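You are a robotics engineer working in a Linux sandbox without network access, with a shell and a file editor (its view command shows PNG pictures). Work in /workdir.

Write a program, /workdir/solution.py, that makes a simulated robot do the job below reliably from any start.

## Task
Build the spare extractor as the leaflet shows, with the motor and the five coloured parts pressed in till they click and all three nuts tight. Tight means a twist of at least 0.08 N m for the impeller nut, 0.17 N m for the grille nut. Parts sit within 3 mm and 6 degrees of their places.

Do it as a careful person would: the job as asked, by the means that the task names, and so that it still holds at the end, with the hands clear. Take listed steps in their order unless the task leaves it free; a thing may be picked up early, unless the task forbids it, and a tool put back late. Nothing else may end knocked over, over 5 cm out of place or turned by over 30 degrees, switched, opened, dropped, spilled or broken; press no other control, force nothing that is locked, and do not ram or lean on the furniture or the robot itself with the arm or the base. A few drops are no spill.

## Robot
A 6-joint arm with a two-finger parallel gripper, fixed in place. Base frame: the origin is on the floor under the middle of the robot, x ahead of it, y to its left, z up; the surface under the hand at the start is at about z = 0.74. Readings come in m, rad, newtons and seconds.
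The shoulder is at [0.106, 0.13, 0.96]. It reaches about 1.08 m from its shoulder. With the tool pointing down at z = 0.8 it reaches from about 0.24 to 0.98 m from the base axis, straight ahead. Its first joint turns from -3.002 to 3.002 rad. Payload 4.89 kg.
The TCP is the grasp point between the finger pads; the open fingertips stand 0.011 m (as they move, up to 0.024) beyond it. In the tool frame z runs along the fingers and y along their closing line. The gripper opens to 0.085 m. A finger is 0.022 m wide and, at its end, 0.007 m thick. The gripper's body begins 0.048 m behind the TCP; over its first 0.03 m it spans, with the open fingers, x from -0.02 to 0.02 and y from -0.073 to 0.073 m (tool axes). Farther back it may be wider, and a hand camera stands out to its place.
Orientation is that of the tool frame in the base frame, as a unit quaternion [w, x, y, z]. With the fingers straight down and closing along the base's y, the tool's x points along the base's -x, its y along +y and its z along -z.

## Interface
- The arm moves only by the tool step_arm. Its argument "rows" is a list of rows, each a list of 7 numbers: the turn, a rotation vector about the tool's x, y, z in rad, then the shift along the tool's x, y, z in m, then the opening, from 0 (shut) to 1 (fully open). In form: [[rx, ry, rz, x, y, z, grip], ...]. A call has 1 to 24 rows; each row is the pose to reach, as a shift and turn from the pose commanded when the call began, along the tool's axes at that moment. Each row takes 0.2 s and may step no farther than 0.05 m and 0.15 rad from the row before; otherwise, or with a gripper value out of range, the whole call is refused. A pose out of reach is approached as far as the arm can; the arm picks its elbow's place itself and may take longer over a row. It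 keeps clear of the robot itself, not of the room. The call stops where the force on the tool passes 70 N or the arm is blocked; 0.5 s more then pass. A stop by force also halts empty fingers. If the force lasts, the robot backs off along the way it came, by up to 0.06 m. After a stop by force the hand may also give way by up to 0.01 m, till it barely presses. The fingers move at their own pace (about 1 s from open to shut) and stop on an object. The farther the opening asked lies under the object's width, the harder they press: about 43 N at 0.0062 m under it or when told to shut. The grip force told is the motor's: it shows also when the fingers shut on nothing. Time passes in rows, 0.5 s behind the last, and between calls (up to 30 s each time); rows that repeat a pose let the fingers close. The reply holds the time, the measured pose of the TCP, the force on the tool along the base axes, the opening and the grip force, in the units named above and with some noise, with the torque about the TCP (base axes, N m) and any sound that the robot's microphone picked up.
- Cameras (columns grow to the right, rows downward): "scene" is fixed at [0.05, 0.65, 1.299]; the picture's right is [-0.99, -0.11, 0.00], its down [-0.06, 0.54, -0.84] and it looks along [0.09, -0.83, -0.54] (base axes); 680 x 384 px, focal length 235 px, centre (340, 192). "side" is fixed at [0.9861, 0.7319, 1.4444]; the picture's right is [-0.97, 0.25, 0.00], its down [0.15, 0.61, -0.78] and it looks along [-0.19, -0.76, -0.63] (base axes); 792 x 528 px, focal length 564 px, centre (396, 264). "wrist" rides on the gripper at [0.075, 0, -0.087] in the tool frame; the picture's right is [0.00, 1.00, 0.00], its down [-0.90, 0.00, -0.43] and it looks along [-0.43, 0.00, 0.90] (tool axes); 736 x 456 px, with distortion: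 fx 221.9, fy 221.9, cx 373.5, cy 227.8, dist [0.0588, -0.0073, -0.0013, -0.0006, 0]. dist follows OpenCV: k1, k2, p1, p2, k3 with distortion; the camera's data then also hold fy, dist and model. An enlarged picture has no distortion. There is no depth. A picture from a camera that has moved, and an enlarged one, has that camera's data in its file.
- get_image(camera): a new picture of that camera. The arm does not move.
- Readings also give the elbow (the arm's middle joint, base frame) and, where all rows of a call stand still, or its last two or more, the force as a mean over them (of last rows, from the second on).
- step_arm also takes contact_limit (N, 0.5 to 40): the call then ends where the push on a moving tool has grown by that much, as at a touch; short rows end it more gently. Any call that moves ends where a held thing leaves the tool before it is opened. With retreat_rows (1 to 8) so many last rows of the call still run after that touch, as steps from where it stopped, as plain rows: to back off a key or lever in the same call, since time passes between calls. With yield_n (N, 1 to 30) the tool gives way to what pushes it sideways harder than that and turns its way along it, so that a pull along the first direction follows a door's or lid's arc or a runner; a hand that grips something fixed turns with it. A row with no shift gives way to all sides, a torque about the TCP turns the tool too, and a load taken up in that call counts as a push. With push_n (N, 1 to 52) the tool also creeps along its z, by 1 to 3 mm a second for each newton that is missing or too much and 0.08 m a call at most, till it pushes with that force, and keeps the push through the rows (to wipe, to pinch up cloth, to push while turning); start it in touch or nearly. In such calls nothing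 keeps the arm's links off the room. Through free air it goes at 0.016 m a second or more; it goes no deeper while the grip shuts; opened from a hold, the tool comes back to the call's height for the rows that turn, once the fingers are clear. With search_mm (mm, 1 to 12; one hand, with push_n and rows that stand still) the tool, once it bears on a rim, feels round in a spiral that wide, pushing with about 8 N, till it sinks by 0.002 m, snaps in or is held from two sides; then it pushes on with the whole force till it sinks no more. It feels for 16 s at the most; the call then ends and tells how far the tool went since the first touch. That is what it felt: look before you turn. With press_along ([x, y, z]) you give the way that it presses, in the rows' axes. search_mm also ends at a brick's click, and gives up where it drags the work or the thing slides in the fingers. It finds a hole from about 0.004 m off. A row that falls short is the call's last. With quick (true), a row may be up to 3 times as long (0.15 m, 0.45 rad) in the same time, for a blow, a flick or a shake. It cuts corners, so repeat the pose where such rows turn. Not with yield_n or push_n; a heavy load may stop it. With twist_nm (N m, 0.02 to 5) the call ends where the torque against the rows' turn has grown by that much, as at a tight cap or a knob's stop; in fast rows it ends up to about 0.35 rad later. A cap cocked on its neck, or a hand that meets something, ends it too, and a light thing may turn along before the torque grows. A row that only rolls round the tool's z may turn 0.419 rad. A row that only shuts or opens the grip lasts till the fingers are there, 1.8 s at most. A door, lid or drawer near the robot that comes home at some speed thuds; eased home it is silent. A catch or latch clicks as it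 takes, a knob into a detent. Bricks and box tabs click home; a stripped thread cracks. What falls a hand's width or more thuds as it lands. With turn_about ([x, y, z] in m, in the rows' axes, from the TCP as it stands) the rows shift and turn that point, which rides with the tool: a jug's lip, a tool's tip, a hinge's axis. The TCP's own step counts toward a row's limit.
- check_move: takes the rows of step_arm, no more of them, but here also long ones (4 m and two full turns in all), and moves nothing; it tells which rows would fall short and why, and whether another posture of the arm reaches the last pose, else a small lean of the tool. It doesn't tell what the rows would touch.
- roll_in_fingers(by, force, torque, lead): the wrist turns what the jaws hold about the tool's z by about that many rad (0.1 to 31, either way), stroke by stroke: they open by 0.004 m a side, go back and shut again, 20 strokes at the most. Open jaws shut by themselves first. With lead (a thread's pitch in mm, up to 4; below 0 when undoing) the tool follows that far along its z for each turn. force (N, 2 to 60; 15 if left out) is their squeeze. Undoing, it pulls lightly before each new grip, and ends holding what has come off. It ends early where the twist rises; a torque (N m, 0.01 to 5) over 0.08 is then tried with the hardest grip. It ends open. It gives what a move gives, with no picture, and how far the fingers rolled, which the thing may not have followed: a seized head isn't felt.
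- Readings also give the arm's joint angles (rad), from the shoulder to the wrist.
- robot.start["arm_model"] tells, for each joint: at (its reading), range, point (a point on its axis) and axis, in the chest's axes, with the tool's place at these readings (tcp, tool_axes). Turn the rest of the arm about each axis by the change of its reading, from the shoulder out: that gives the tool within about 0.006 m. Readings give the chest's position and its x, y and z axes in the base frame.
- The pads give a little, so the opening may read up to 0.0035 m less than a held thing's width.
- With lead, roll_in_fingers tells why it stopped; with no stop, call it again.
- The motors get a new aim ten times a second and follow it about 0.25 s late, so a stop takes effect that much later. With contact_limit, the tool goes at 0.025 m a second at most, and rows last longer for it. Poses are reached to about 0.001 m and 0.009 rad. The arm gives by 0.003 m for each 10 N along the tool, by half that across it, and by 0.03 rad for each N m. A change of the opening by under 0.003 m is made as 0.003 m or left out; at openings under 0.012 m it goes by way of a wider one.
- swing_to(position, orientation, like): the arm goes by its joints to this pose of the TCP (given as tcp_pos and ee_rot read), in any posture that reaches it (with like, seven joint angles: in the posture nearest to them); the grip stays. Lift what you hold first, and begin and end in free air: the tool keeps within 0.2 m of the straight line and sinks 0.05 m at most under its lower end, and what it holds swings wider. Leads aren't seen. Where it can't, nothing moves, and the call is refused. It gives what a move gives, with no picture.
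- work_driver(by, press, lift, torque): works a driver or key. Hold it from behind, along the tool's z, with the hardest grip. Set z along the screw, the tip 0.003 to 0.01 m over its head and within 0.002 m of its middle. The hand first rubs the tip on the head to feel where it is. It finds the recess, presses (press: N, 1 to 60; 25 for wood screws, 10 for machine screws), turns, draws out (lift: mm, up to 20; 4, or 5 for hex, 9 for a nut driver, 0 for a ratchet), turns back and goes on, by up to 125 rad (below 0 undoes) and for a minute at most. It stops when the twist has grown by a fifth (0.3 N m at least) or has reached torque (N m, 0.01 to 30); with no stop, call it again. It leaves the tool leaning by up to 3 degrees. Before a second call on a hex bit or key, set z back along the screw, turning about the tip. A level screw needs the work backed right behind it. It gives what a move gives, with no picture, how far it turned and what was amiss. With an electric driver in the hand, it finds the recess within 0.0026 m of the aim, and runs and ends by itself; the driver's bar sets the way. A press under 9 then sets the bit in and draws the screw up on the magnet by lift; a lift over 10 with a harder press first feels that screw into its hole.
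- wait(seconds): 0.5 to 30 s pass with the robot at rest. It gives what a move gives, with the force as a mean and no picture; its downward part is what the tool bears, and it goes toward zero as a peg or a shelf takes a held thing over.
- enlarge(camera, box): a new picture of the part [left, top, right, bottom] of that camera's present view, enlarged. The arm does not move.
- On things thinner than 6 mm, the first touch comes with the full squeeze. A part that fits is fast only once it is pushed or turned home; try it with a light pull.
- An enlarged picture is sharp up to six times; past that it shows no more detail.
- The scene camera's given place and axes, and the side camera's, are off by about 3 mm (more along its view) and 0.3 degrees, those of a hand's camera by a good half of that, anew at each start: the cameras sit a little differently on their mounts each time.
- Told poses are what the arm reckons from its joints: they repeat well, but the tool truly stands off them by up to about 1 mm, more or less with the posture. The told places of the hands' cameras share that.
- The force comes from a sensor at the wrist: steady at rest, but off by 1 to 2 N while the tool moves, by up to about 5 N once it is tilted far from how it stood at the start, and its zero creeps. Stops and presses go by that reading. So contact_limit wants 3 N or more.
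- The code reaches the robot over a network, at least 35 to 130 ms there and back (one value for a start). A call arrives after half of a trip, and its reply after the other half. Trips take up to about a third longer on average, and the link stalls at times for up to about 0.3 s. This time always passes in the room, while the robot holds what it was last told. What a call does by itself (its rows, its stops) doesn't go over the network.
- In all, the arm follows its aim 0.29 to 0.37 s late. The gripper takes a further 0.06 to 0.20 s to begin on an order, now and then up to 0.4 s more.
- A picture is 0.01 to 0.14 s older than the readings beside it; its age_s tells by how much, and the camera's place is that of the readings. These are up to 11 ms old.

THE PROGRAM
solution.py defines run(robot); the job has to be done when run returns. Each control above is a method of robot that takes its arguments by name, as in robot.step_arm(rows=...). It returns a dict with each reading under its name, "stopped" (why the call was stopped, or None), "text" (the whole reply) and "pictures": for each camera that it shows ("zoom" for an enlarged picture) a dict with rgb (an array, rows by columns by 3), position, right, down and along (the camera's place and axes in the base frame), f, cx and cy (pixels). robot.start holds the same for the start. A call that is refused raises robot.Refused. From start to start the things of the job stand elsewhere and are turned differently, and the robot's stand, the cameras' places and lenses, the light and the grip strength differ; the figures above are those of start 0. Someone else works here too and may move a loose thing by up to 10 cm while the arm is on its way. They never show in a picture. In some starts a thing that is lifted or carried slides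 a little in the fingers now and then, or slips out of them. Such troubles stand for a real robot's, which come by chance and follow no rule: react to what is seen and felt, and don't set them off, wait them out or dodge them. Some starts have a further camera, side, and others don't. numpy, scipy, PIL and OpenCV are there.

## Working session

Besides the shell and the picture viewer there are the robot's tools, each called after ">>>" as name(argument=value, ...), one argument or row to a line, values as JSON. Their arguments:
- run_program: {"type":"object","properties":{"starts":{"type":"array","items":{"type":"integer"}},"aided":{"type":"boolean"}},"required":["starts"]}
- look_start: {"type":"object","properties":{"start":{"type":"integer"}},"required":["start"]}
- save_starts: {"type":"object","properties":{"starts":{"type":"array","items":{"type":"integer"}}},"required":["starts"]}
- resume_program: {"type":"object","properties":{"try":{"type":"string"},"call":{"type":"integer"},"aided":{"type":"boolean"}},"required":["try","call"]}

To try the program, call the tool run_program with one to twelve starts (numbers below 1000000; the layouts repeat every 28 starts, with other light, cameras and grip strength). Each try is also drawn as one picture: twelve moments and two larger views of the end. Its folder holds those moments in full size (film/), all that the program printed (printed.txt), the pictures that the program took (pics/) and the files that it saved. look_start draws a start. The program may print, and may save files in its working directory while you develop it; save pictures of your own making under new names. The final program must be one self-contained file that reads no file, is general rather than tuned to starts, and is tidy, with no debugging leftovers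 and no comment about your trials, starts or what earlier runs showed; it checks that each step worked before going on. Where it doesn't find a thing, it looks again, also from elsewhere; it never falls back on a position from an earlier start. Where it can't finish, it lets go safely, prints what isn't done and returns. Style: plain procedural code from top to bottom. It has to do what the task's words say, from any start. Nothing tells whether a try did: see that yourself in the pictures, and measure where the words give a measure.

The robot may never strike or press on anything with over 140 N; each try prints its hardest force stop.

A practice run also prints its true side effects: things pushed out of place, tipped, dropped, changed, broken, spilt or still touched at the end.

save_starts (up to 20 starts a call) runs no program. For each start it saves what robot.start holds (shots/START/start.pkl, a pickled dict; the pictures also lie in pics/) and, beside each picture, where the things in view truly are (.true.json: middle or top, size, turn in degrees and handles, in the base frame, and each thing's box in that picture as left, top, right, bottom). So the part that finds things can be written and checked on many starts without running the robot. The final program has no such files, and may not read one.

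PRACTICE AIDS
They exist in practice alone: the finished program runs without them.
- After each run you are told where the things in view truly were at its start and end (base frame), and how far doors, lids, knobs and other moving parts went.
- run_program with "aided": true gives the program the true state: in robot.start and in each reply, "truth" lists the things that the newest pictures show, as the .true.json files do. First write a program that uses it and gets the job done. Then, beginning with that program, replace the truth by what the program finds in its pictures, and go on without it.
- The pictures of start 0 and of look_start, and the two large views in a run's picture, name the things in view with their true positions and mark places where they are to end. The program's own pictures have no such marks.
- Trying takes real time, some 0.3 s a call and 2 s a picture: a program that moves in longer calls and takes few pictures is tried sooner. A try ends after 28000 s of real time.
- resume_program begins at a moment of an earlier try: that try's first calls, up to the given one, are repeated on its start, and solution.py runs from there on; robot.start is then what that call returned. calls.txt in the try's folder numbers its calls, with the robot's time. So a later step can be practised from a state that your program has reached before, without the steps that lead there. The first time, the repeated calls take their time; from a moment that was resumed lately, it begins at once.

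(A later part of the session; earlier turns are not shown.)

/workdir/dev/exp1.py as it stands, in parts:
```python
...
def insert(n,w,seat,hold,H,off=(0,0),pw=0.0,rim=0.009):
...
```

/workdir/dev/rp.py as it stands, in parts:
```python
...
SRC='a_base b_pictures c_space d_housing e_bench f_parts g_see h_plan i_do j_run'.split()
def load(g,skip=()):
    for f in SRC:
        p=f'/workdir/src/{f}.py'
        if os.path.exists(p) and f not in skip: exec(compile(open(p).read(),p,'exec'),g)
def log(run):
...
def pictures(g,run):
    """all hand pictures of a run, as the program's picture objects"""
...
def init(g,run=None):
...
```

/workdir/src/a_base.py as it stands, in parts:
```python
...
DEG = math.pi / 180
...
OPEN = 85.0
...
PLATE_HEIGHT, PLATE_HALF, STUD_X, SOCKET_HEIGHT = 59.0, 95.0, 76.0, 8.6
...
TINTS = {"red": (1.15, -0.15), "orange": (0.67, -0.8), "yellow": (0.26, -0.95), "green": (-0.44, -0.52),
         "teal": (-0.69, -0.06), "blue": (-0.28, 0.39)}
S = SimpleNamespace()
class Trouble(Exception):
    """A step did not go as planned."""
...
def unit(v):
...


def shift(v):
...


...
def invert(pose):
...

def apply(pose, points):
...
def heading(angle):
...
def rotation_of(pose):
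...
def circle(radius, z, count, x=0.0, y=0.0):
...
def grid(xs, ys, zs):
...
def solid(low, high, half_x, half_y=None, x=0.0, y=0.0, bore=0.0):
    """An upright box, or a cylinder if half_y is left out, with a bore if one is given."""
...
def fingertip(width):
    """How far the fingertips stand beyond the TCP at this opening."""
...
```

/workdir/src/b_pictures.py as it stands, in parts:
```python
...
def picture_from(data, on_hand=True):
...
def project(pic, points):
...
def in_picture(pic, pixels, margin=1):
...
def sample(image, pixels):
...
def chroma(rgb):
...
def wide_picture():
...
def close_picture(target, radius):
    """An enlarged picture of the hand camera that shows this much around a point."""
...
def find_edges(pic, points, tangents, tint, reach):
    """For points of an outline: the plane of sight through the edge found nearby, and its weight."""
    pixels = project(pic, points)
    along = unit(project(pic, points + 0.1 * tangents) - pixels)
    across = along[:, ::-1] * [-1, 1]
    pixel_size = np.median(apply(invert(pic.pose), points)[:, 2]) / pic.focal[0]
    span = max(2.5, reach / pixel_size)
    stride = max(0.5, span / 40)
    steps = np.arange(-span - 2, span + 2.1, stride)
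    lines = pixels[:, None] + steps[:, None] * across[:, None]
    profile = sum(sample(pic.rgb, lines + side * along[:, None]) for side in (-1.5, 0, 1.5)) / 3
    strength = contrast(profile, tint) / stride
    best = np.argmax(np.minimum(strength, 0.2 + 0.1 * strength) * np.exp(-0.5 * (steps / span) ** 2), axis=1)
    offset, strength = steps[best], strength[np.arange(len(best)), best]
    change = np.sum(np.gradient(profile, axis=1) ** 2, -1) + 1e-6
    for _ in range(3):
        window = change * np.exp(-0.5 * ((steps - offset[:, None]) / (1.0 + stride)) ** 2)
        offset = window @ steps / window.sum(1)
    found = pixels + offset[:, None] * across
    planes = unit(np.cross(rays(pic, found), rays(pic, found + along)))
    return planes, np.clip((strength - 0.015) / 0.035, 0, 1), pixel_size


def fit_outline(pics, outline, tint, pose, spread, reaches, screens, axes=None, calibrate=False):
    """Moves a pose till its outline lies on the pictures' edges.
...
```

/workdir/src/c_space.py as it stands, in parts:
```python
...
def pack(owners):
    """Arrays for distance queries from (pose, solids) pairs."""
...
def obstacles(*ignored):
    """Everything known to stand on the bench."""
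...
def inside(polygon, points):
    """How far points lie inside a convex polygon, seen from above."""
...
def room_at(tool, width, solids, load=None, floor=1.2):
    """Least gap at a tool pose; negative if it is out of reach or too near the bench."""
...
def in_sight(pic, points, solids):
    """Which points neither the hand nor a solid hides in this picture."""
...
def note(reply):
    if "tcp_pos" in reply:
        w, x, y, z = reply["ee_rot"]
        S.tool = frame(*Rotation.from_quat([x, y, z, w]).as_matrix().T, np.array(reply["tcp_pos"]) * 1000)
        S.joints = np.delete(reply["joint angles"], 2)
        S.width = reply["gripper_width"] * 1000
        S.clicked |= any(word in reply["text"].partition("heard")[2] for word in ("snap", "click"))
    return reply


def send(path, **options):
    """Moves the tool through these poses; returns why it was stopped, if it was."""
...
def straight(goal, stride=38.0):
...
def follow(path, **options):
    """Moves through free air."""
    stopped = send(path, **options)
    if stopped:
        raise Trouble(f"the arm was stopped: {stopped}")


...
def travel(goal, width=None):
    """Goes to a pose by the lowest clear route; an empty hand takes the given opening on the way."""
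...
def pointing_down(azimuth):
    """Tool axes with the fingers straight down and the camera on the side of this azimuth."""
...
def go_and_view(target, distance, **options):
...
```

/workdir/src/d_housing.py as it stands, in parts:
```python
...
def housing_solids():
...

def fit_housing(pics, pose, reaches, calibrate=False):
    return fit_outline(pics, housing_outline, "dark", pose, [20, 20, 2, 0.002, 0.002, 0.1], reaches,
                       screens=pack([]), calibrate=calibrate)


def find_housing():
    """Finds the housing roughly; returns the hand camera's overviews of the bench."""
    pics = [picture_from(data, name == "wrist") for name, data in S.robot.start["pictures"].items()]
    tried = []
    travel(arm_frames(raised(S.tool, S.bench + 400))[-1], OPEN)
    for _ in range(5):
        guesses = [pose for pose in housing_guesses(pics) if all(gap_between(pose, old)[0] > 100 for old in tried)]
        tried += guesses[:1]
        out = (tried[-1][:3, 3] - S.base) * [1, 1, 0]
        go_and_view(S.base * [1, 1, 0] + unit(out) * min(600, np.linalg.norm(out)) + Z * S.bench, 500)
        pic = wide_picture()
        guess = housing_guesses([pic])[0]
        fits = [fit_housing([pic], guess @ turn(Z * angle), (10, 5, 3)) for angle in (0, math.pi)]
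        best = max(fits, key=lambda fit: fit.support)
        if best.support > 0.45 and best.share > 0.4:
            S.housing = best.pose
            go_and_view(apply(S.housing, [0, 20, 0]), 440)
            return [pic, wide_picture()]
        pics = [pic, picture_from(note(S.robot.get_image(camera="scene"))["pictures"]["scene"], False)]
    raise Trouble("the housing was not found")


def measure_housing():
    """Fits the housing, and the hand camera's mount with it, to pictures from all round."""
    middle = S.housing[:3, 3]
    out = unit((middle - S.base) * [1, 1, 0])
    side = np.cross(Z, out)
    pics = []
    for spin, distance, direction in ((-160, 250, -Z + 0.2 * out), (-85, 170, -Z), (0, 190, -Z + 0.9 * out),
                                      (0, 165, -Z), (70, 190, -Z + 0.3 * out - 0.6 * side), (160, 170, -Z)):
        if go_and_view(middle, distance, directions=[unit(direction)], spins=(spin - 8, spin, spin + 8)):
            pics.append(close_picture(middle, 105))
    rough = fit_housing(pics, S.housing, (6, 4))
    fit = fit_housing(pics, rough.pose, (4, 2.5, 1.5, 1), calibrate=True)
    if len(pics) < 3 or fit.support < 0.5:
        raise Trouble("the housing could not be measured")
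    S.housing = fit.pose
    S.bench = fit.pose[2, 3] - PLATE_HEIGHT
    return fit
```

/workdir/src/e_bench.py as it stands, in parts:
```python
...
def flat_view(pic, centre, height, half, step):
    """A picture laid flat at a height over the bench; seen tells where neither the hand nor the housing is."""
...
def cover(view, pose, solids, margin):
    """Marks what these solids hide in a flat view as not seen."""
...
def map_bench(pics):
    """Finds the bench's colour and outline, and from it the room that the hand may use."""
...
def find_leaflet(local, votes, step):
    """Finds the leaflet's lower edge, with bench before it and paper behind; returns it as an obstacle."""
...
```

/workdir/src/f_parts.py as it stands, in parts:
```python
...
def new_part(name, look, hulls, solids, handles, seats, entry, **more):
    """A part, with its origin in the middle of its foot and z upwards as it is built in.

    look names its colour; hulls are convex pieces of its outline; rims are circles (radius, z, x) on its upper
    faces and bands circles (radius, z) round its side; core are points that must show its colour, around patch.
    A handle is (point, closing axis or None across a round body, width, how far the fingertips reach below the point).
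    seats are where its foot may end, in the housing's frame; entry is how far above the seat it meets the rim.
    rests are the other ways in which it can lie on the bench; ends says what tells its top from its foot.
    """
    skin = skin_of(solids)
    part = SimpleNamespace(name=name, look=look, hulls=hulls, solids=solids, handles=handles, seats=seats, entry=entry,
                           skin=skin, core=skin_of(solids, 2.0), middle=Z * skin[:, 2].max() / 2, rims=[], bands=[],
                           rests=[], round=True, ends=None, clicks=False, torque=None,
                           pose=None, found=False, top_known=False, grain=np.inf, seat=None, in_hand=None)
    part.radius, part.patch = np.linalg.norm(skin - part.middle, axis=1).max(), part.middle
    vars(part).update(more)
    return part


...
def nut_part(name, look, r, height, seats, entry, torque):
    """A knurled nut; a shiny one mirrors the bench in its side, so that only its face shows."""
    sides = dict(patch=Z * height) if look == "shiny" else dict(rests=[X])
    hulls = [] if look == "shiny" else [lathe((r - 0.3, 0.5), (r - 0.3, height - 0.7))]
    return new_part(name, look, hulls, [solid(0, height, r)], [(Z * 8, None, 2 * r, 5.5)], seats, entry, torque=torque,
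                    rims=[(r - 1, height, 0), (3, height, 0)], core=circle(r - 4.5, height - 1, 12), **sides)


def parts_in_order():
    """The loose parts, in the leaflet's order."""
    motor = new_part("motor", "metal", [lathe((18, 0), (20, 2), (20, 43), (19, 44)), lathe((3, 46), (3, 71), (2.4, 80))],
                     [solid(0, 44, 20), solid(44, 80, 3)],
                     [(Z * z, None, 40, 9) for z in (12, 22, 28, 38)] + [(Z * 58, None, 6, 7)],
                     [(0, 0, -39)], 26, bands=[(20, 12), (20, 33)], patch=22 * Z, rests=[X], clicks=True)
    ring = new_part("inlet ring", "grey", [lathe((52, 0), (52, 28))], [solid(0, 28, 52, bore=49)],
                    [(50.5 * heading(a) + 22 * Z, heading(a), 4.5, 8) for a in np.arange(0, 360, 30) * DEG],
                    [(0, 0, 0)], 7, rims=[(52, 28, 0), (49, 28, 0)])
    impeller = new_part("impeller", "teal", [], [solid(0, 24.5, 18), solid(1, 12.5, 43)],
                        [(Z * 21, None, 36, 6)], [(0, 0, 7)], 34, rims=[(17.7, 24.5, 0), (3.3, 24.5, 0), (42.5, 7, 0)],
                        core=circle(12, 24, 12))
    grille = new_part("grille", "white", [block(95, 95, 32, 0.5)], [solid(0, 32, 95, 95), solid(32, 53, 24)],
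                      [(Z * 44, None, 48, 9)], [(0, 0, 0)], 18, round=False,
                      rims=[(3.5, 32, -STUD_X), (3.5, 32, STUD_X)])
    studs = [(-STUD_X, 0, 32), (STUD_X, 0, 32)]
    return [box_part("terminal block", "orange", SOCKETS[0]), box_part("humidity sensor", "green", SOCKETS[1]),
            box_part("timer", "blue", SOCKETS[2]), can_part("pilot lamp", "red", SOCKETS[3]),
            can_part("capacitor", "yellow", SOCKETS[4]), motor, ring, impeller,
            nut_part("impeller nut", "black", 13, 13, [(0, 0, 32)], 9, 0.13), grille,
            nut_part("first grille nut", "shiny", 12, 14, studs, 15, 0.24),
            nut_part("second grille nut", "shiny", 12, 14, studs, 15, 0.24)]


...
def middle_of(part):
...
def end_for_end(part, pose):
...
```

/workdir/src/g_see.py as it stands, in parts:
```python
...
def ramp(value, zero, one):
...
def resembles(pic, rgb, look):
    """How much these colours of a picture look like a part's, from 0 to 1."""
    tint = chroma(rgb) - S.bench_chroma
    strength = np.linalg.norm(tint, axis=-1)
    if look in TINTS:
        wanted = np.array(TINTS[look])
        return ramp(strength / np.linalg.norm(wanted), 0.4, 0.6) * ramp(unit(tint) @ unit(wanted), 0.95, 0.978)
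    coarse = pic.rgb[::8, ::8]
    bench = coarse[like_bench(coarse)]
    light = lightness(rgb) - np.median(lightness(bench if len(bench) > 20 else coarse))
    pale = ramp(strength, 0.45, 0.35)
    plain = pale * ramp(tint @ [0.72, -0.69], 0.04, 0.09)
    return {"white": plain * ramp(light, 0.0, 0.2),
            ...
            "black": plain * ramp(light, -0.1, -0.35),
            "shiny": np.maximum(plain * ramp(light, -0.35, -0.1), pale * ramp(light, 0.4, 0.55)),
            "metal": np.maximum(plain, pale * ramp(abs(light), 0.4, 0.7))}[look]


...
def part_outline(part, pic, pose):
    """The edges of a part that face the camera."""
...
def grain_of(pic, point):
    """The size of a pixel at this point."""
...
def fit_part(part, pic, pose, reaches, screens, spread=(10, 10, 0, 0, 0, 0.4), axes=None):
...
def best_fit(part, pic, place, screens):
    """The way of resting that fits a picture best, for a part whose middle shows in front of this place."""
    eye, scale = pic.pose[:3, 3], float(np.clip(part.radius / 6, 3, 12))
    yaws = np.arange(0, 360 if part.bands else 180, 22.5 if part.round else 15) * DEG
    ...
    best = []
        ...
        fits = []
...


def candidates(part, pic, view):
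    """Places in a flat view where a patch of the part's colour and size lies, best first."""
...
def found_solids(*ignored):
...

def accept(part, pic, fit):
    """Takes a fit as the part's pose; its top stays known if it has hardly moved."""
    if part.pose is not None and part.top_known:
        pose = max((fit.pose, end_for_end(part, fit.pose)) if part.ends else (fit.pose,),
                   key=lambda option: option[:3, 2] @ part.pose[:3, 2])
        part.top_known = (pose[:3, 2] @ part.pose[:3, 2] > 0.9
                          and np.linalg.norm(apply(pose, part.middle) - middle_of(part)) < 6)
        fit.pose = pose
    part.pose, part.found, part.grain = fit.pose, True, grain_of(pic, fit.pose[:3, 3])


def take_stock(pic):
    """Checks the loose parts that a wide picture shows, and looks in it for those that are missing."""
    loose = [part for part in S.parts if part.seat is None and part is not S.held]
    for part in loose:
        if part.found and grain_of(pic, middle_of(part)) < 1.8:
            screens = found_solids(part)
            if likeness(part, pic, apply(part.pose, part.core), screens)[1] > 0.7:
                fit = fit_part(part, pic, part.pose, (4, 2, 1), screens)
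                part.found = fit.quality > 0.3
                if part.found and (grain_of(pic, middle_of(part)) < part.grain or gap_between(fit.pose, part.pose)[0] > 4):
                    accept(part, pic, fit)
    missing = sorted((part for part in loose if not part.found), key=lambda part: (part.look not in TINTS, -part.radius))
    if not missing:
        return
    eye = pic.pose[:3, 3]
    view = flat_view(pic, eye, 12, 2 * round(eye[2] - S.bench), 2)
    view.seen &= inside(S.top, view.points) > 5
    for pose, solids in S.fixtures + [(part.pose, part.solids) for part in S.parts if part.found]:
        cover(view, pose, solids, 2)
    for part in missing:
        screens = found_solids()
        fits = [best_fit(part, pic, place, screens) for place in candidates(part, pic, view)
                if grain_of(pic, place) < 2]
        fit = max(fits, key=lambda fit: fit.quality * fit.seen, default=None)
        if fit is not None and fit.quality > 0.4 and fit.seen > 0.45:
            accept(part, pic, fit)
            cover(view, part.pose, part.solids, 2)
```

```bash
cd /workdir; tail -50 runs/015_start10/solution.py | cut -c1-220; cat runs/015_start10/printed.txt | cut -c1-330 | grep -v "^{" | tail -32; grep -n "snap" -r runs/010_start10/printed.txt | cut -c1-300 | head -5
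```

```text
    C1=foot+a*ca+UP*max(0.002,thick/2-0.009); T=C1+0.011*R[:,0]; p=T-tip(w)*z
    jgo(p+UP*0.08,R)
    go(p+UP*0.02); go(p,contact_limit=8); brief('at')
    grip(max(0,(w-0.007)/0.085)); brief('shut')
    go(p+UP*0.06)
    Q=Rot.from_rotvec(np.cross(a,UP)*np.pi/2).as_matrix()
    ax=foot+UP*thick/2
    p2=c+Q@(p-ax); R2=Q@R
    go(p2+UP*0.06,R2)
    go(p2+UP*0.006); go(p2-UP*0.003,contact_limit=4); print('dz',(S['p']-p2)*1000)
    grip((w+0.02)/0.085)
    go(S['cp']-R2[:,2]*0.05+UP*0.05)
def push(f,n=6,**kw):
    return note(S['robot'].step_arm(rows=[[0,0,0,0,0,0,S['g']]]*n,push_n=f,**kw))
def insert(n,w,seat,hold,H,off=(0,0),pw=0.0,rim=0.009):
    t=T1(n); print(t); y=np.radians(t['yaw']); c=np.array(t['centre'])
    x=np.array([np.cos(y),np.sin(y),0]) if 'a' not in n[6:8] and n not in('fan motor',) else np.array([-1.,0,0])
    x*=-np.sign(x[0]); R=tool(-UP,x)
    p=np.array([c[0],c[1],0.74+hold+tip(w)])
    jgo(p+UP*0.08,R,g=(w+0.02)/0.085); go(p); fine(p,R); grip((w-0.007)/0.085); brief('regrasp')
    go(p+UP*0.15)
    s=HO+HR@seat+UP*(hold+tip(w)); R=tool(-UP,HR[:,0] if n!='fan motor' else -HR[:,1])
    jgo(s+UP*0.09,R); s2=s+[*off,0]; go(s2+UP*(rim+0.004)); fine(s2+UP*(rim+0.004),R)
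    go(s2-UP*0.003,contact_limit=6); brief('touch'); print('dz',(S['p']-s)*1000)
    if off!=(0,0):
        push(15,search_mm=3); brief('search'); print('dz',(S['p']-s)*1000)
    else:
        push(15); brief('push'); print('dz',(S['p']-s)*1000)
    zoom(s-UP*0.02,0.03)
    sync(); go(S['cp']+UP*0.005); grip((w+0.01)/0.085); go(S['cp']+UP*0.04); print(T1(n))
    s=HO+HR@seat+UP*(H+tip(pw))
    grip(pw/0.085); go(s+UP*0.015); fine(s+UP*0.015,R); go(s-UP*0.003,contact_limit=6); brief('top'); print('dz',(S['p']-s)*1000)
    for f in(20,30,40,50):
        r=push(f); brief(f'press{f}'); print('dz',(S['p']-s)*1000)
        if 'heard' in r['text']: break
    sync(); go(S['cp']+UP*0.1); sync(); print(T1(n))
def hop(p,R,g=None,h=0.95):
    sync(); go(S['cp']*[1,1,0]+UP*h); jgo(p*[1,1,0]+UP*h,R,g=g); go(p)
def run(robot):
    begin(robot); S['g']=.45
    R=tool(-UP,[-1,0,0]); w=0.024; sx=-1
    s=HO+HR[:,0]*sx*.076+UP*(0.032+0.002+tip(w))
    def N(): print([(t['centre'],t['yaw']) for t in robot.get_image(camera='side')['truth'] if t['name']=='grille nut'])
    go(s+UP*0.003); fine(s+UP*0.003,S['R'])
    for i in range(6):
        r=note(robot.roll_in_fingers(by=25,force=15,torque=0.1,lead=0.8)); brief('roll'); print('dz',(S['p']-s)*1000); N()
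        if 'rose' in r['text']: break
        sync(); fine(s+UP*0.002,tool(-UP,S['R'][:,0]))
    for tq in(.17,.22,.27,.33,.4,.5,.7):
        r=note(robot.roll_in_fingers(by=2,force=15,torque=tq,lead=0.8)); brief(f'roll{tq}'); N()
roll t 1142.2 p [0.5299, 0.2764, 0.8585] F [0.7, 0.8, 0.1] T [-0.13, 0.1, -0.01] w 0.0353 0.0 e [ 0.6  0.6 -1. ] [ 0.003  -0.0162  0.0044] ['mean force: [0.73, 0.79, -0.06]', 'fingers rolled: 15.708', 'strokes: 6']
dz [0.2        0.3        1.81666912]
[([0.53, 0.124, 0.841], -164.0), ([0.53, 0.276, 0.839], -175.0)]
roll t 1179.2 p [0.5301, 0.2764, 0.8588] F [0.3, 1.0, -0.2] T [-0.15, 0.05, 0.0] w 0.0353 0.1 e [ 1.2 -0.4  0.2] [-0.0134  0.0118  2.5343] ['mean force: [0.4, 0.71, -0.1]', 'fingers rolled: 3.526', 'strokes: 4', 'stopped: the twist at the wrist rose to the torque asked for']
dz [0.4        0.3        2.11666912]
[([0.53, 0.124, 0.841], -164.0), ([0.53, 0.276, 0.839], -31.0)]
roll0.17 t 1191.4 p [0.5302, 0.2763, 0.8589] F [0.5, 0.3, -0.3] T [-0.06, 0.08, -0.01] w 0.0353 0.0 e [ 1.3 -0.5  0.3] [-0.0118  0.0093  2.4718] ['mean force: [0.74, 0.33, -0.25]', 'fingers rolled: 0.0', 'strokes: 2', 'stopped: the twist at the wrist rose to the torque asked for']
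[([0.53, 0.124, 0.841], -164.0), ([0.53, 0.276, 0.839], -35.0)]
roll0.22 t 1203.1 p [0.5302, 0.2763, 0.859] F [0.8, 0.5, -0.4] T [-0.08, 0.11, -0.01] w 0.0353 0.1 e [ 1.3 -0.5  0.4] [-0.0116  0.0093  2.4517] ['mean force: [0.58, 0.73, -0.37]', 'fingers rolled: 0.0', 'strokes: 2', 'stopped: the twist at the wrist rose to the torque asked for']
[([0.53, 0.124, 0.841], -164.0), ([0.53, 0.276, 0.839], -37.0)]
roll0.27 t 1215.5 p [0.5303, 0.2762, 0.8591] F [0.3, 1.2, 0.0] T [-0.19, 0.05, -0.01] w 0.0353 0.0 e [ 1.4 -0.6  0.5] [-0.0121  0.0059  2.3416] ['mean force: [0.32, 1.16, -0.11]', 'fingers rolled: 0.0', 'strokes: 2', 'stopped: the twist at the wrist rose to the torque asked for']
[([0.53, 0.124, 0.841], -164.0), ([0.53, 0.276, 0.839], -42.0)]
roll0.33 t 1228.0 p [0.5304, 0.2762, 0.8592] F [1.0, 0.5, -0.1] T [-0.08, 0.15, 0.0] w 0.0353 0.0 e [ 1.5 -0.6  0.6] [-0.0093  0.0069  2.2716] ['mean force: [0.97, 0.37, -0.15]', 'fingers rolled: 0.0', 'strokes: 2', 'stopped: the twist at the wrist rose to the torque asked for']
[([0.53, 0.124, 0.841], -164.0), ([0.53, 0.276, 0.839], -44.0)]
roll0.4 t 1237.8 p [0.5294, 0.2756, 0.859] F [0.7, 0.9, 0.1] T [-0.13, 0.11, 0.0] w 0.0357 0.1 e [ 0.5 -1.2  0.4] [ 1.000e-04 -1.000e-03  2.733e-01] ['mean force: [0.68, 0.88, -0.07]', 'fingers rolled: 2.007', 'strokes: 2']
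[([0.53, 0.124, 0.841], -164.0), ([0.53, 0.276, 0.839], -45.0)]
roll0.5 t 1270.0 p [0.5297, 0.2763, 0.8593] F [0.7, 0.9, -0.3] T [-0.14, 0.11, -0.01] w 0.0357 0.0 e [ 0.8 -0.5  0.7] [0.0071 0.0027 0.3859] ['mean force: [0.94, 0.95, -0.19]', 'fingers rolled: 2.007', 'strokes: 3']
[([0.53, 0.124, 0.841], -164.0), ([0.53, 0.276, 0.839], -46.0)]
roll0.7 t 1292.4 p [0.5296, 0.2762, 0.8594] F [0.4, 1.3, 0.0] T [-0.2, 0.08, 0.0] w 0.0357 0.0 e [ 0.7 -0.6  0.8] [0.0077 0.0057 0.5143] ['mean force: [0.45, 1.14, -0.17]', 'fingers rolled: 2.007', 'strokes: 3']
[([0.53, 0.124, 0.841], -164.0), ([0.53, 0.276, 0.839], -47.0)]
23:press40 t 73.7 p [0.4603, 0.2667, 0.8495] F [-8.7, -2.6, 39.6] T [-0.11, 0.22, 0.0] w 0.0 27.0 e [ 0.1  0.2 -6.5] [-0.0014 -0.0014  0.0014] ['mean force: [-7.07, -1.6, 35.91]', 'heard: snap']
46:press30 t 157.9 p [0.6033, 0.2642, 0.8497] F [-3.7, -1.8, 29.6] T [-0.06, 0.15, 0.01] w 0.0 26.5 e [ 0.4  0.  -6.5] [ 0.0014 -0.0071  0.    ] ['mean force: [-2.16, -1.42, 25.34]', 'heard: snap']
69:press30 t 246.1 p [0.4601, 0.1318, 0.8497] F [-5.3, 0.1, 29.9] T [-0.05, 0.15, 0.02] w 0.0 26.8 e [ 0.3  0.  -6.3] [-0.     -0.0028 -0.    ] ['mean force: [-4.05, -0.06, 25.74]', 'heard: snap']
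90:press20 t 316.7 p [0.5979, 0.1319, 0.8499] F [-3.3, 0.0, 17.4] T [-0.02, 0.2, 0.01] w 0.0 26.9 e [ 0.5  0.4 -3.7] [-0.0014  0.0014 -0.    ] ['mean force: [-2.62, 0.23, 14.69]', 'heard: snap']
```

```bash
cd /workdir; python - <<'E'
import sys; sys.path.insert(0,'dev'); from rp import *
np.set_printoptions(precision=2,suppress=True,linewidth=200)
L=log('017_start3')
for i in range(3,22):
    n,kw,r=L[i]
    print(i,n,r.get('time_s'),np.array(r.get('tcp_pos',[0,0,0]))*1000,r.get('ee_rot'),[c.get('age_s') for c in (r.get('pictures') or {}).values()], [np.array(c['position'])*1000 for c in (r.get('pictures') or {}).values()])
print(L[7][2].keys()); print(L[7][2]['text'][:600]); print(L[6][2]['text'][:900])
E
```

```text
3 get_image None [0 0 0] None [0.046] [array([ 625.6, -196.1, 1240.3])]
4 step_arm 8.1 [ 784.7 -186.7 1152.5] [0.001, -0.463, 0.887, 0.0] [] []
5 get_image None [0 0 0] None [0.04] [array([ 741.1, -248.7, 1238.9])]
6 step_arm 13.7 [ 705.2 -241.1 1017.5] [0.059, 0.717, 0.694, 0.037] [] []
7 step_arm 16.9 [ 622.  -235.4  945.8] [0.043, 0.991, 0.076, 0.098] [] []
8 enlarge None [0 0 0] None [0.051] [array([ 676.9, -217.5, 1044.2])]
9 step_arm 19.7 [ 698.8 -303.3  881. ] [-0.003, 0.832, 0.554, -0.001] [] []
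10 enlarge None [0 0 0] None [0.046] [array([ 727.9, -234.8,  967.3])]
11 step_arm 24.1 [ 693.7 -222.   871.3] [0.105, 0.165, 0.981, -0.018] [] []
12 enlarge None [0 0 0] None [0.032] [array([ 606.9, -192.1,  940.1])]
13 step_arm 25.7 [ 799.  -258.9  876.6] [-0.002, 0.167, 0.986, 0.001] [] []
14 enlarge None [0 0 0] None [0.048] [array([ 728.1, -234.7,  963.2])]
15 step_arm 28.5 [ 781.9 -182.9  902.6] [0.002, -0.364, 0.931, -0.002] [] []
16 enlarge None [0 0 0] None [0.044] [array([ 726. , -234.1,  989.1])]
17 step_arm 32.3 [ 676.1 -178.8  882.7] [0.001, 0.915, -0.403, -0.002] [] []
18 enlarge None [0 0 0] None [0.031] [array([ 726.9, -234.2,  969. ])]
19 step_arm 36.0 [ 654.8 -205.3  847.5] [-0.001, -0.38, 0.925, 0.0] [] []
20 step_arm 36.9 [ 655.  -205.1  826.6] [0.0, -0.381, 0.925, 0.001] [] []
21 step_arm 37.7 [ 654.9 -205.9  827.8] [0.002, -0.381, 0.925, 0.001] [] []
dict_keys(['stopped', 'text', 'time_s', 'tcp_pos', 'ee_rot', 'ft_force', 'ft_torque', 'gripper_width', 'finger_force', 'joint angles', 'elbow', "joints allow a turn about the tool's z of", 'chest position', 'chest axes', 'truth', 'pictures'])
time_s: 16.9
tcp_pos: [0.622, -0.2354, 0.9458]
ee_rot: [0.043, 0.991, 0.076, 0.098]
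ft_force: [0.1, 0.1, 0.4]
ft_torque: [0.0, 0.03, -0.01]
gripper_width: 0.0852
finger_force: 0.0
joint angles: [-0.644, 0.265, 0.0, 1.866, 2.337, 1.508, 2.351]
elbow: [0.1529, -0.0611, 1.37]
joints allow a turn about the tool's z of: [0.698, -5.411]
chest position: [-0.0001, 0.0003, 0.96]
chest axes: [[1.0, 0.0, 0.0], [0.0, 1.0, 0.0], [0.0, 0.0, 1.0]]
time_s: 13.7
tcp_pos: [0.7052, -0.2411, 1.0175]
ee_rot: [0.059, 0.717, 0.694, 0.037]
ft_force: [0.1, 0.1, 0.3]
ft_torque: [0.0, 0.04, -0.01]
gripper_width: 0.0852
finger_force: 0.1
joint angles: [-0.569, 0.4, 0.0, 1.447, 1.977, 1.525, 1.037]
elbow: [0.2029, -0.083, 1.3511]
joints allow a turn about the tool's z of: [1.92, -4.014]
chest position: [-0.0001, 0.0003, 0.96]
chest axes: [[1.0, 0.0, 0.0], [0.0, 1.0, 0.0], [0.0, 0.0, 1.0]]
```

```bash
cd /workdir; cat > /tmp/t9.py <<'E'
import sys; sys.path.insert(0,'/workdir/dev'); from rp import *; load(globals())
np.set_printoptions(precision=2,suppress=True,linewidth=200)
for s in (3,22):
    run=f'017_start{s}'; init(globals(),run); P=pictures(globals(),run)
    M=invert(P[0].tool)@P[0].told
    for p in P[1:10]:
        d=invert(M)@invert(p.tool)@p.told; print(p.call,p.kind,d[:3,3],rotation_of(d)*1000)
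L=log(run); c=[r['pictures']['zoom'] for n,k,r in L if n=='enlarge'][0]; print({k:v for k,v in c.items()}); c=L[0][2]['pictures']['wrist']; print(c)
E
python /tmp/t9.py
```

```text
3 wrist [ 0.53 -0.86 -0.19] [-1.95 -2.11  1.05]
5 wrist [ 0.59 -0.56 -0.08] [ 0.38 -1.65  0.54]
8 zoom [0.39 0.36 0.53] [-1.29  1.11  0.42]
10 zoom [0.26 0.26 0.7 ] [-0.94 -2.71  0.6 ]
12 zoom [ 0.16 -0.06 -0.01] [ 0.72 -3.2   0.93]
14 zoom [-0.03 -0.35  0.3 ] [-0.4  -1.99 -0.13]
16 zoom [ 0.19 -0.47 -0.19] [ 1.1  -0.21  1.7 ]
18 zoom [0.57 0.08 0.25] [ 1.58 -0.4   1.1 ]
41 wrist [1.04 0.51 0.31] [ 1.36 -4.12 -0.2 ]
3 wrist [ 0.24 -0.49  0.17] [-0.04 -0.67  0.57]
5 wrist [ 0.03 -0.09  0.07] [ 0.49  0.59 -0.1 ]
8 zoom [ 0.89 -0.15 -0.26] [-2.7  -1.    0.56]
10 zoom [0.55 0.29 0.38] [ 0.11  0.87 -1.09]
12 zoom [0.64 0.52 0.17] [ 1.31 -1.12  0.89]
14 zoom [ 0.05  0.5  -0.02] [-1.49 -0.87  0.13]
16 zoom [ 0.03 -0.38  0.49] [-0.99  0.56 -1.53]
18 zoom [ 0.68 -0.12 -0.39] [ 0.86 -0.29  1.7 ]
41 wrist [ 0.73 -0.03 -0.21] [-0.34 -0.08 -0.44]
{'position': array([ 0.47, -0.59,  1.04]), 'right': array([-0.46, -0.88,  0.1 ]), 'down': array([-0.84,  0.47,  0.25]), 'along': array([-0.27,  0.03, -0.96]), 'f': 504.9, 'cx': 371.6, 'cy': 460.1, 'age_s': 0.075, 'file': '/workdir/runs/017_start22/pics/010_zoom.png'}
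{'position': array([ 0.13, -0.52,  1.2 ]), 'right': array([-0.,  1., -0.]), 'down': array([0.9 , 0.  , 0.43]), 'along': array([ 0.43,  0.  , -0.9 ]), 'f': 221.9, 'cx': 373.5, 'cy': 227.8, 'fy': 221.9, 'dist': array([ 0.06, -0.01, -0.  , -0.  ,  0.  ]), 'model': 'radial', 'age_s': 0.066, 'file': '/workdir/runs/017_start22/pics/000_wrist.png'}
```

```bash
cd /workdir; python - <<'E'
p='/workdir/src/c_space.py'; s=open(p).read()
s=s.replace('''    """Moves through free air."""
    stopped = send(path, **options)''','''    """Moves through free air and comes to rest."""
    stopped = send(path + path[-1:] * 2, **options)''')
s=s.replace('''        S.width = reply["gripper_width"] * 1000
''','''        S.width, S.force = reply["gripper_width"] * 1000, np.array(reply["ft_force"])
''')
s+='''

def touch_down(goal, force=4, stride=1.0):
    """Creeps towards a pose; returns whether something was met on the way."""
    path = straight(goal, stride)
    stopped = send(path, contact_limit=force)
    if stopped and "as much as was asked" not in stopped:
        raise Trouble(f"the arm was stopped: {stopped}")
    return bool(stopped)
'''
open(p,'w').write(s)

p='/workdir/src/b_pictures.py'; s=open(p).read()
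s=s.replace('''    change = np.sum(np.gradient(profile, axis=1) ** 2, -1) + 1e-6
''','''    slope = np.gradient(profile, axis=1)
    change = np.sum(slope ** 2, -1) + 1e-3
    if isinstance(tint, tuple):
        change -= 0.97 * (slope @ unit(np.exp(np.insert(S.bench_chroma + tint, 1, 0)))) ** 2
''')
open(p,'w').write(s)

p='/workdir/src/f_parts.py'; s=open(p).read()
s=s.replace(", (42.5, 7, 0)]","]")
s=s.replace('top_known=False, grain','evidence=0.0, grain')
s=s.replace('"shiny"','"metal"')
s=s.replace('a shiny one mirrors','a metal one mirrors')
open(p,'w').write(s)

p='/workdir/src/d_housing.py'; s=open(p).read()
a=s.index('def fit_housing'); b=s.index('def find_housing')
s=s[:a]+'''def fit_housing(pics, pose, reaches, spread=(20, 20, 2, 0, 0, 0.1), calibrate=False):
    return fit_outline(pics, housing_outline, "dark", pose, spread, reaches, pack([]), calibrate=calibrate)


'''+s[b:]
s=s.replace('''            S.housing = best.pose
            go_and_view(apply(S.housing, [0, 20, 0]), 440)
            return [pic, wide_picture()]''','''            S.housing = best.pose
            return pic''').replace("returns the hand camera's overviews of the bench","returns the overview that showed it")
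a=s.index('def measure_housing')
s=s[:a]+'''def feel_plate():
    """The height of the plate's top, felt with the fingertips between the sockets."""
    solids, yaw = obstacles(), rotation_of(S.housing)[2]
    for place, spin in itertools.product(((31, -72, 0), (-30, -76, 0), (10, 76, 0)), (math.pi, 0)):
        tool = shift(apply(S.housing, place) + Z * fingertip(0)) @ pointing_down(yaw + spin)
        if min(room_at(shift(Z * lift) @ tool, 0, solids) for lift in (6, 40)) > 3:
            travel(shift(Z * 40) @ tool, 0)
            follow(straight(shift(Z * 7) @ tool))
            felt = touch_down(shift(Z * -7) @ tool)
            height = S.tool[2, 3] - fingertip(0)
            follow(straight(shift(Z * 40) @ tool))
            if felt and abs(height - S.housing[2, 3]) < 5:
                return height
    raise Trouble("the plate could not be felt")


def measure_housing():
    """Fits the housing, and the hand camera's mount with it, to pictures from all round and a touch."""
    middle = S.housing[:3, 3]
    out = unit((middle - S.base) * [1, 1, 0])
    side = np.cross(Z, out)
    pics = []
    for spin, distance, direction in ((-160, 250, -Z + 0.2 * out), (-85, 170, -Z), (0, 190, -Z + 0.9 * out),
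                                      (0, 165, -Z), (70, 190, -Z + 0.3 * out - 0.6 * side), (160, 170, -Z)):
        if go_and_view(middle, distance, directions=[unit(direction)], spins=(spin - 8, spin, spin + 8)):
            pics.append(close_picture(middle, 105))
    S.housing = fit_housing(pics, S.housing, (6, 4, 2)).pose
    S.housing[2, 3] = feel_plate()
    fit = fit_housing(pics, S.housing, (4, 2.5, 1.5, 1), (20, 20, 0, 0, 0, 0.1), calibrate=True)
    if len(pics) < 3 or fit.support < 0.5:
        raise Trouble("the housing could not be measured")
    S.housing, S.bench = fit.pose, fit.pose[2, 3] - PLATE_HEIGHT
'''
open(p,'w').write(s)

p='/workdir/src/e_bench.py'; s=open(p).read()
s+='''

def on_bench(x, y):
    return apply(S.housing, [x, y, -PLATE_HEIGHT])


def survey_room():
    """Finds the housing, the bench and the leaflet."""
    pics = [find_housing()]
    leaflet = [(S.housing, [solid(-PLATE_HEIGHT, 215, 500, 200, y=320)])]
    S.fixtures = [(S.housing, housing_solids())] + leaflet
    for places in (((300, 0), (-350, 0)), ((0, 60), (-150, 90), (150, 90))):
        pics += [wide_picture() for x, y in places if go_and_view(on_bench(x, y), 420)]
        found = find_leaflet(*map_bench(pics))
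        if found:
            leaflet = found
            break
    S.fixtures = [(S.housing, housing_solids())] + leaflet
    measure_housing()
    S.fixtures = [(S.housing, housing_solids())] + leaflet
'''
open(p,'w').write(s)

p='/workdir/src/g_see.py'; s=open(p).read()
s=s.replace('''            "shiny": np.maximum(plain * ramp(light, -0.35, -0.1), pale * ramp(light, 0.4, 0.55)),
''','').replace('np.clip(part.radius / 6, 3, 12)','np.clip(part.radius / 12, 3, 10)')
a=s.index('def accept(')
s=s[:a]+'''def accept(part, pic, fit):
    """Takes a fit as the part's pose; what is known of its ends is kept if it has hardly moved."""
    pose = fit.pose
    if part.ends and part.pose is not None:
        pose = max((pose, end_for_end(part, pose)), key=lambda option: option[:3, 2] @ part.pose[:3, 2])
        if pose[:3, 2] @ part.pose[:3, 2] < 0.9 or np.linalg.norm(apply(pose, part.middle) - middle_of(part)) > 8:
            part.evidence = 0.0
    part.pose, part.found, part.grain = pose, True, grain_of(pic, pose[:3, 3])


def lettering(part, pic, pose, screens):
    """1 if a box shows its white lettering on top, -1 if that end is plain, 0 if it can't be seen well."""
    half_x, half_y = part.solids[0][3:5]
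    points = apply(pose, grid(np.arange(3 - half_x, half_x - 2.9, 0.4), np.arange(3 - half_y, half_y - 2.9, 0.4), [27]))
    pixels = project(pic, points)
    seen = in_picture(pic, pixels) & in_sight(pic, points, screens)
    if seen.mean() < 0.5 or unit(pic.pose[:3, 3] - points[0]) @ pose[:3, 2] < 0.4:
        return 0
    tint = (chroma(sample(pic.rgb, pixels[None, seen])[0]) - S.bench_chroma - [0.12, -0.12]) @ unit(np.array(TINTS[part.look]))
    palest = np.percentile(tint, 3) / np.median(tint)
    TRACE("letter", part.name, round(palest, 2), round(seen.mean(), 2))
    return 1 if palest < 0.55 else -1 if palest > 0.7 and seen.mean() > 0.8 else 0


def weigh_ends(part, pic):
    """Adds what a close picture tells about which end is the top, and turns the pose over if need be."""
    screens, poses = found_solids(part), (part.pose, end_for_end(part, part.pose))
    if part.ends == "label":
        part.evidence += 1.5 * (lettering(part, pic, poses[0], screens) - lettering(part, pic, poses[1], screens))
    elif part.ends == "chamfer":
        as_is, turned = (fit_part(part, pic, pose, (1, 0.6), screens).misfit for pose in poses)
        TRACE("chamfer", part.name, round(as_is), round(turned), round(pic.pose[:3, 2] @ part.pose[:3, 2], 2))
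        part.evidence += np.clip((turned - as_is) / 25, -1.5, 1.5)
    if part.evidence < 0:
        part.pose, part.evidence = poses[1], -part.evidence
    part.evidence = min(part.evidence, 1.4)


def identify(part, place):
    """Takes an enlarged picture of a place and takes what lies there for this part, if it is that."""
    pic = close_picture(place, 1.4 * part.radius + 8)
    screens = found_solids(part)
    fit = best_fit(part, pic, place, screens)
    rivals = [other for other in S.parts if part.torque and other.torque and other.look != part.look]
    bar = max([0.4] + [best_fit(other, pic, place, screens).quality for other in rivals[:1]])
    TRACE("identify", part.name, part, pic, fit, bar)
    part.found = fit.quality > bar and fit.seen > 0.4
    if part.found:
        accept(part, pic, fit)
        weigh_ends(part, pic)
    return part.found


def take_stock():
    """Checks the loose parts that the hand camera shows now, and looks for those that are missing."""
    pic = wide_picture()
    loose = [part for part in S.parts if part.seat is None and part is not S.held]
    for part in loose:
        if part.found and grain_of(pic, middle_of(part)) < 1.6:
            fit = fit_part(part, pic, part.pose, (4, 2), found_solids(part))
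            if fit.seen > 0.7 and (fit.quality < 0.3 or np.linalg.norm(apply(fit.pose, part.middle) - middle_of(part)) > 4):
                identify(part, apply(fit.pose, part.patch)) if fit.likeness > 0.5 else setattr(part, "found", False)
    missing = sorted((part for part in loose if not part.found), key=lambda part: (part.look not in TINTS, -part.radius))
    if not missing:
        return
    eye = pic.pose[:3, 3]
    view = flat_view(pic, eye, 12, 2 * round(eye[2] - S.bench), 2)
    view.seen &= inside(S.top, view.points) > 5
    for pose, solids in S.fixtures + [(part.pose, part.solids) for part in S.parts if part.found]:
        cover(view, pose, solids, 2)
    for part in missing:
        screens = found_solids()
        fits = [best_fit(part, pic, place, screens) for place in candidates(part, pic, view) if grain_of(pic, place) < 2.2]
        for fit in sorted(fits, key=lambda fit: -fit.quality * fit.seen)[:2]:
            if fit.quality > 0.35 and fit.seen > 0.4 and identify(part, apply(fit.pose, part.patch)):
                cover(view, part.pose, part.solids, 2)
                break


def search(wanted):
    """Looks over the bench, from above and then from the side, till these parts are found."""
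    views = [(middle_of(part), 260, -Z) for part in wanted if part.pose is not None]
    views += [(on_bench(x, y), 290, -Z) for x, y in ((-330, -60), (-40, -150), (300, -60))]
    for x, y in ((0, 130), (130, 0), (0, -120), (-130, 0)):
        views.append((on_bench(x, y), 230, unit(S.housing[:3, :3] @ [-x, -y, -330])))
    views += [(on_bench(x, y), 290, -Z) for x, y in ((400, 130), (520, -100), (-520, -100), (-380, 150))]
    for x, y in ((0, -70), (40, 85), (-40, 85), (0, -20)):
        views.append((on_bench(x, y), 230, unit(S.housing[:3, :3] @ [-x, -2 * y, -1.5 * abs(y)])))
    for target, distance, direction in views:
        if all(part.found for part in wanted):
            break
        if go_and_view(target, distance, directions=[direction]):
            take_stock()
    return all(part.found for part in wanted)


def inspect(part):
    """Measures from nearby where a part lies, and which of its ends is the top."""
    for _ in range(4):
        if not part.found and not search([part]):
            raise Trouble(f"the {part.name} was not found")
        place = apply(part.pose, part.patch)
        go_and_view(place, 135 + part.radius)
        take_stock()
        near = part.found and np.linalg.norm(apply(part.pose, part.patch) - place) < 30
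        if near and identify(part, apply(part.pose, part.patch)):
            break
    else:
        raise Trouble(f"the {part.name} could not be measured")
    axis = part.pose[:3, 2]
    if abs(axis[2]) > 0.7:
        views = [[unit(heading(a + b) - 0.8 * Z) for b in (0, 2.1, 4.2)] for a in (0, 1)]
    elif part.ends == "label":
        views = [[unit(axis - Z), unit(-axis - Z)], [unit(axis - 0.8 * Z)], [unit(-axis - 0.8 * Z)]]
    else:
        views = [[unit(side * np.cross(axis, Z) - 1.5 * Z)] for side in (1, -1)]
    for directions in views:
        if part.ends and part.evidence < 1 and go_and_view(middle_of(part), 150, directions=directions, slack=22):
            identify(part, middle_of(part))
'''
open(p,'w').write(s)
p='/workdir/dev/rp.py'; s=open(p).read()
s=s.replace("def load(g,skip=()):\n","def load(g,skip=()):\n    g.setdefault('TRACE',lambda *a:None)\n")
open(p,'w').write(s)
E
cat > src/x_collect.py <<'E'


def begin(robot):
    S.robot, S.hands, S.lens, S.clicked, S.held, S.room, S.fixtures = robot, {}, np.eye(4), False, None, None, []
    S.base = (np.array(robot.start["chest position"]) + robot.start["arm_model"]["point"][0]) * 1000
    S.bench, S.opening, S.parts = 740.0, OPEN, parts_in_order()
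    note(robot.start)
    S.camera = picture_from(robot.start["pictures"]["wrist"])
    S.mount = invert(S.tool) @ S.camera.told


def run(robot):
    begin(robot)
    survey_room()
    TRACE('housing', S.housing[:3,3], rotation_of(S.housing)/DEG, 'lens', S.lens[:3,3], rotation_of(S.lens)*1000)
    if not search(S.parts): print('missing', [p.name for p in S.parts if not p.found])
    SAVE('survey')
    for part in S.parts:
        try: inspect(part)
        except Trouble as t: print(t)
        TRACE('inspected', part.name, round(part.evidence,1))
    SAVE('inspected')
E
cat > src/debug.py <<'E'


# ================= development layer =================
import pickle, traceback, copy as _copy, time as _time
np.set_printoptions(precision=2, suppress=True, linewidth=200)
_TN=['terminal block','humidity sensor','timer module','pilot lamp','motor capacitor','fan motor','inlet ring','fan impeller','impeller nut','fan grille','grille nut','grille nut']
_lines, _crops, _states = [], [], {}
def _truth_error(part, pose):
    i = [p is part for p in S.parts].index(True); c = apply(pose, part.middle)
    T = [np.array(t['centre']) * 1000 - c for t in (getattr(S.robot, 'truth', None) or []) if t['name'] == _TN[i]]
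    return min(T, key=np.linalg.norm) if T else None
def _crop(pic, part, pose, text, size=200):
    pts, _ = part_outline(part, pic, pose); px = project(pic, apply(pose, pts)); c = project(pic, apply(pose, part.middle))
    h = max(14, 1.5 * part.radius / grain_of(pic, pose[:3, 3])); k = size / (2 * h)
    M = np.array([[k, 0, size / 2 - k * c[0]], [0, k, size / 2 - k * c[1]]]); im = cv2.warpAffine(pic.rgb, M, (size, size))[..., ::-1].clip(0, 255).astype(np.uint8).copy()
    for p in (px @ M[:, :2].T + M[:, 2])[::2]: cv2.circle(im, (int(round(p[0])), int(round(p[1]))), 1, (255, 0, 255), -1)
    cv2.putText(im, text, (2, 12), 0, .4, (0, 255, 255), 1); return im
def TRACE(kind, *a):
    n = len(S.robot.log) - 1
    if len(a) > 3 and hasattr(a[3], 'support'):
        name, part, pic, fit = a[:4]
        _crops.append((n, kind, name, _crop(pic, part, fit.pose, f'{n} {kind[:5]} {name[:9]} {fit.support:.2f}')))
        a = (name, f"q {getattr(fit,'quality',0):.2f} sup {fit.support:.2f} like {getattr(fit,'likeness',0):.2f} out {getattr(fit,'outside',0):.2f} seen {getattr(fit,'seen',0):.2f} up {fit.pose[2,2]:.2f} grain {grain_of(pic,fit.pose[:3,3]):.2f} err", _truth_error(part, fit.pose), *a[4:])
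    _lines.append(f'{n} {kind} ' + ' '.join(f'{v:.2f}' if isinstance(v, float) else str(v) for v in a))
def SAVE(name):
    _states[name] = (len(S.robot.log) - 1, pickle.dumps({k: v for k, v in vars(S).items() if k not in ('robot', 'camera', 'hands')}))
class _Rec:
    def __init__(self, robot):
        self._r = robot; self.start = robot.start; self.Refused = robot.Refused; self.log = [('start', {}, self._strip(robot.start))]; self.truth = robot.start.get('truth')
    def _strip(self, r):
        r = dict(r)
        if r.get('pictures'): r['pictures'] = {k: {a: b for a, b in c.items() if a != 'rgb'} for k, c in r['pictures'].items()}
        return r
    def __getattr__(self, name):
        def call(**kw):
            r = getattr(self._r, name)(**kw); self.log.append((name, kw, self._strip(r))); self.last = r
            if r.get('pictures') and 'truth' in r: self.truth = r['truth']
            if r.get('stopped') and 'as was asked' not in r['stopped']: TRACE('STOPPED', r['stopped'])
            if 'heard' in r.get('text', ''): TRACE('HEARD', r['text'].partition('heard')[2].split('\n')[0])
            return r
        return call
_run = run
def run(robot):
    rec = _Rec(robot); t = _time.process_time()
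    try:
        _run(rec)
    except Exception:
        print(traceback.format_exc()[-700:])
    print('calls', len(rec.log), 'pictures', sum(bool(l[2].get('pictures')) for l in rec.log), 'robot time', max(l[2].get('time_s',0) for l in rec.log), 'cpu', round(_time.process_time() - t))
    if type(robot).__name__ != 'Replay':
        pickle.dump(rec.log, open('log.pkl', 'wb')); pickle.dump(_states, open('states.pkl', 'wb')); open('trace.txt', 'w').write('\n'.join(_lines) + '\n')
        pickle.dump([(n, k, m, cv2.imencode('.jpg', im)[1]) for n, k, m, im in _crops], open('crops.pkl', 'wb'))
E
./build.sh a_base.py b_pictures.py c_space.py d_housing.py e_bench.py f_parts.py g_see.py x_collect.py debug.py
```

```text
1243 /workdir/solution.py
```

>>> run_program(
  starts=[3,9],
  aided=true,
)

```text
start 3: the program ran to its end; ended at 181 s after 105 calls; force stops 0; side effects: none; picture: runs/018_start3/film.png
truly, at the start (base frame, m): inlet ring middle [0.455, -0.469, 0.754], turned 95.0 degrees; fan impeller middle [0.526, -0.311, 0.752], turned 42.0 degrees; fan grille middle [1.002, 0.02, 0.766], turned -120.0 degrees; timer module middle [0.692, -0.539, 0.751], turned -35.0 degrees; humidity sensor middle [0.788, -0.343, 0.749], turned -106.0 degrees; terminal block middle [0.358, -0.374, 0.748], turned -36.0 degrees; motor capacitor middle [0.752, 0.082, 0.75], turned 61.0 degrees; pilot lamp middle [0.737, -0.066, 0.747], turned 72.0 degrees; fan motor middle [0.607, -0.129, 0.76], turned 96.0 degrees; impeller nut middle [0.489, -0.234, 0.746], turned -113.0 degrees; grille nut middle [0.848, -0.165, 0.747], turned -16.0 degrees; grille nut middle [0.839, -0.061, 0.747], turned 75.0 degrees
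truly, at the end (base frame, m): inlet ring middle [0.455, -0.469, 0.754], turned 95.0 degrees; fan impeller middle [0.526, -0.311, 0.752], turned 42.0 degrees; fan grille middle [1.002, 0.02, 0.766], turned -120.0 degrees; timer module middle [0.692, -0.539, 0.751], turned -35.0 degrees; humidity sensor middle [0.788, -0.343, 0.749], turned -106.0 degrees; terminal block middle [0.358, -0.374, 0.748], turned -36.0 degrees; motor capacitor middle [0.752, 0.082, 0.75], turned 61.0 degrees; pilot lamp middle [0.737, -0.066, 0.747], turned 72.0 degrees; fan motor middle [0.607, -0.129, 0.76], turned 96.0 degrees; impeller nut middle [0.489, -0.234, 0.746], turned -113.0 degrees; grille nut middle [0.848, -0.165, 0.747], turned -16.0 degrees; grille nut middle [0.839, -0.061, 0.747], turned 75.0 degrees; extractor fan leaflet middle [1.003, -0.401, 0.873], turned -118.0 degrees
calls 106 pictures 62 robot time 180.2 cpu 18

start 9: the program ran to its end; ended at 328 s after 166 calls; force stops 0; side effects: none; picture: runs/018_start9/film.png
truly, at the start (base frame, m): inlet ring middle [0.471, -0.432, 0.754], turned -41.0 degrees; fan impeller middle [0.801, -0.343, 0.752], turned -89.0 degrees; fan grille middle [1.087, 0.066, 0.766], turned -9.0 degrees; timer module middle [0.603, -0.408, 0.751], turned -8.0 degrees; humidity sensor middle [0.557, -0.347, 0.749], turned 78.0 degrees; terminal block middle [0.826, -0.521, 0.748], turned 94.0 degrees; motor capacitor middle [0.833, 0.055, 0.75], turned 107.0 degrees; pilot lamp middle [0.727, -0.067, 0.747], turned 131.0 degrees; fan motor middle [0.958, -0.244, 0.76], turned 115.0 degrees; impeller nut middle [0.785, -0.016, 0.746], turned -93.0 degrees; grille nut middle [0.778, -0.088, 0.747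], turned -95.0 degrees; grille nut middle [0.687, -0.155, 0.747], turned -160.0 degrees
truly, at the end (base frame, m): inlet ring middle [0.471, -0.432, 0.754], turned -41.0 degrees; fan impeller middle [0.801, -0.343, 0.752], turned -89.0 degrees; fan grille middle [1.087, 0.066, 0.766], turned -9.0 degrees; timer module middle [0.603, -0.408, 0.751], turned -8.0 degrees; humidity sensor middle [0.557, -0.347, 0.749], turned 78.0 degrees; terminal block middle [0.826, -0.521, 0.748], turned 94.0 degrees; motor capacitor middle [0.833, 0.055, 0.75], turned 107.0 degrees; pilot lamp middle [0.727, -0.067, 0.747], turned 131.0 degrees; fan motor middle [0.958, -0.244, 0.76], turned 115.0 degrees; impeller nut middle [0.785, -0.016, 0.746], turned -93.0 degrees; grille nut middle [0.778, -0.088, 0.747], turned -95.0 degrees; grille nut middle [0.687, -0.155, 0.747], turned -160.0 degrees
missing ['motor']
the motor was not found
calls 167 pictures 90 robot time 327.8 cpu 41
```

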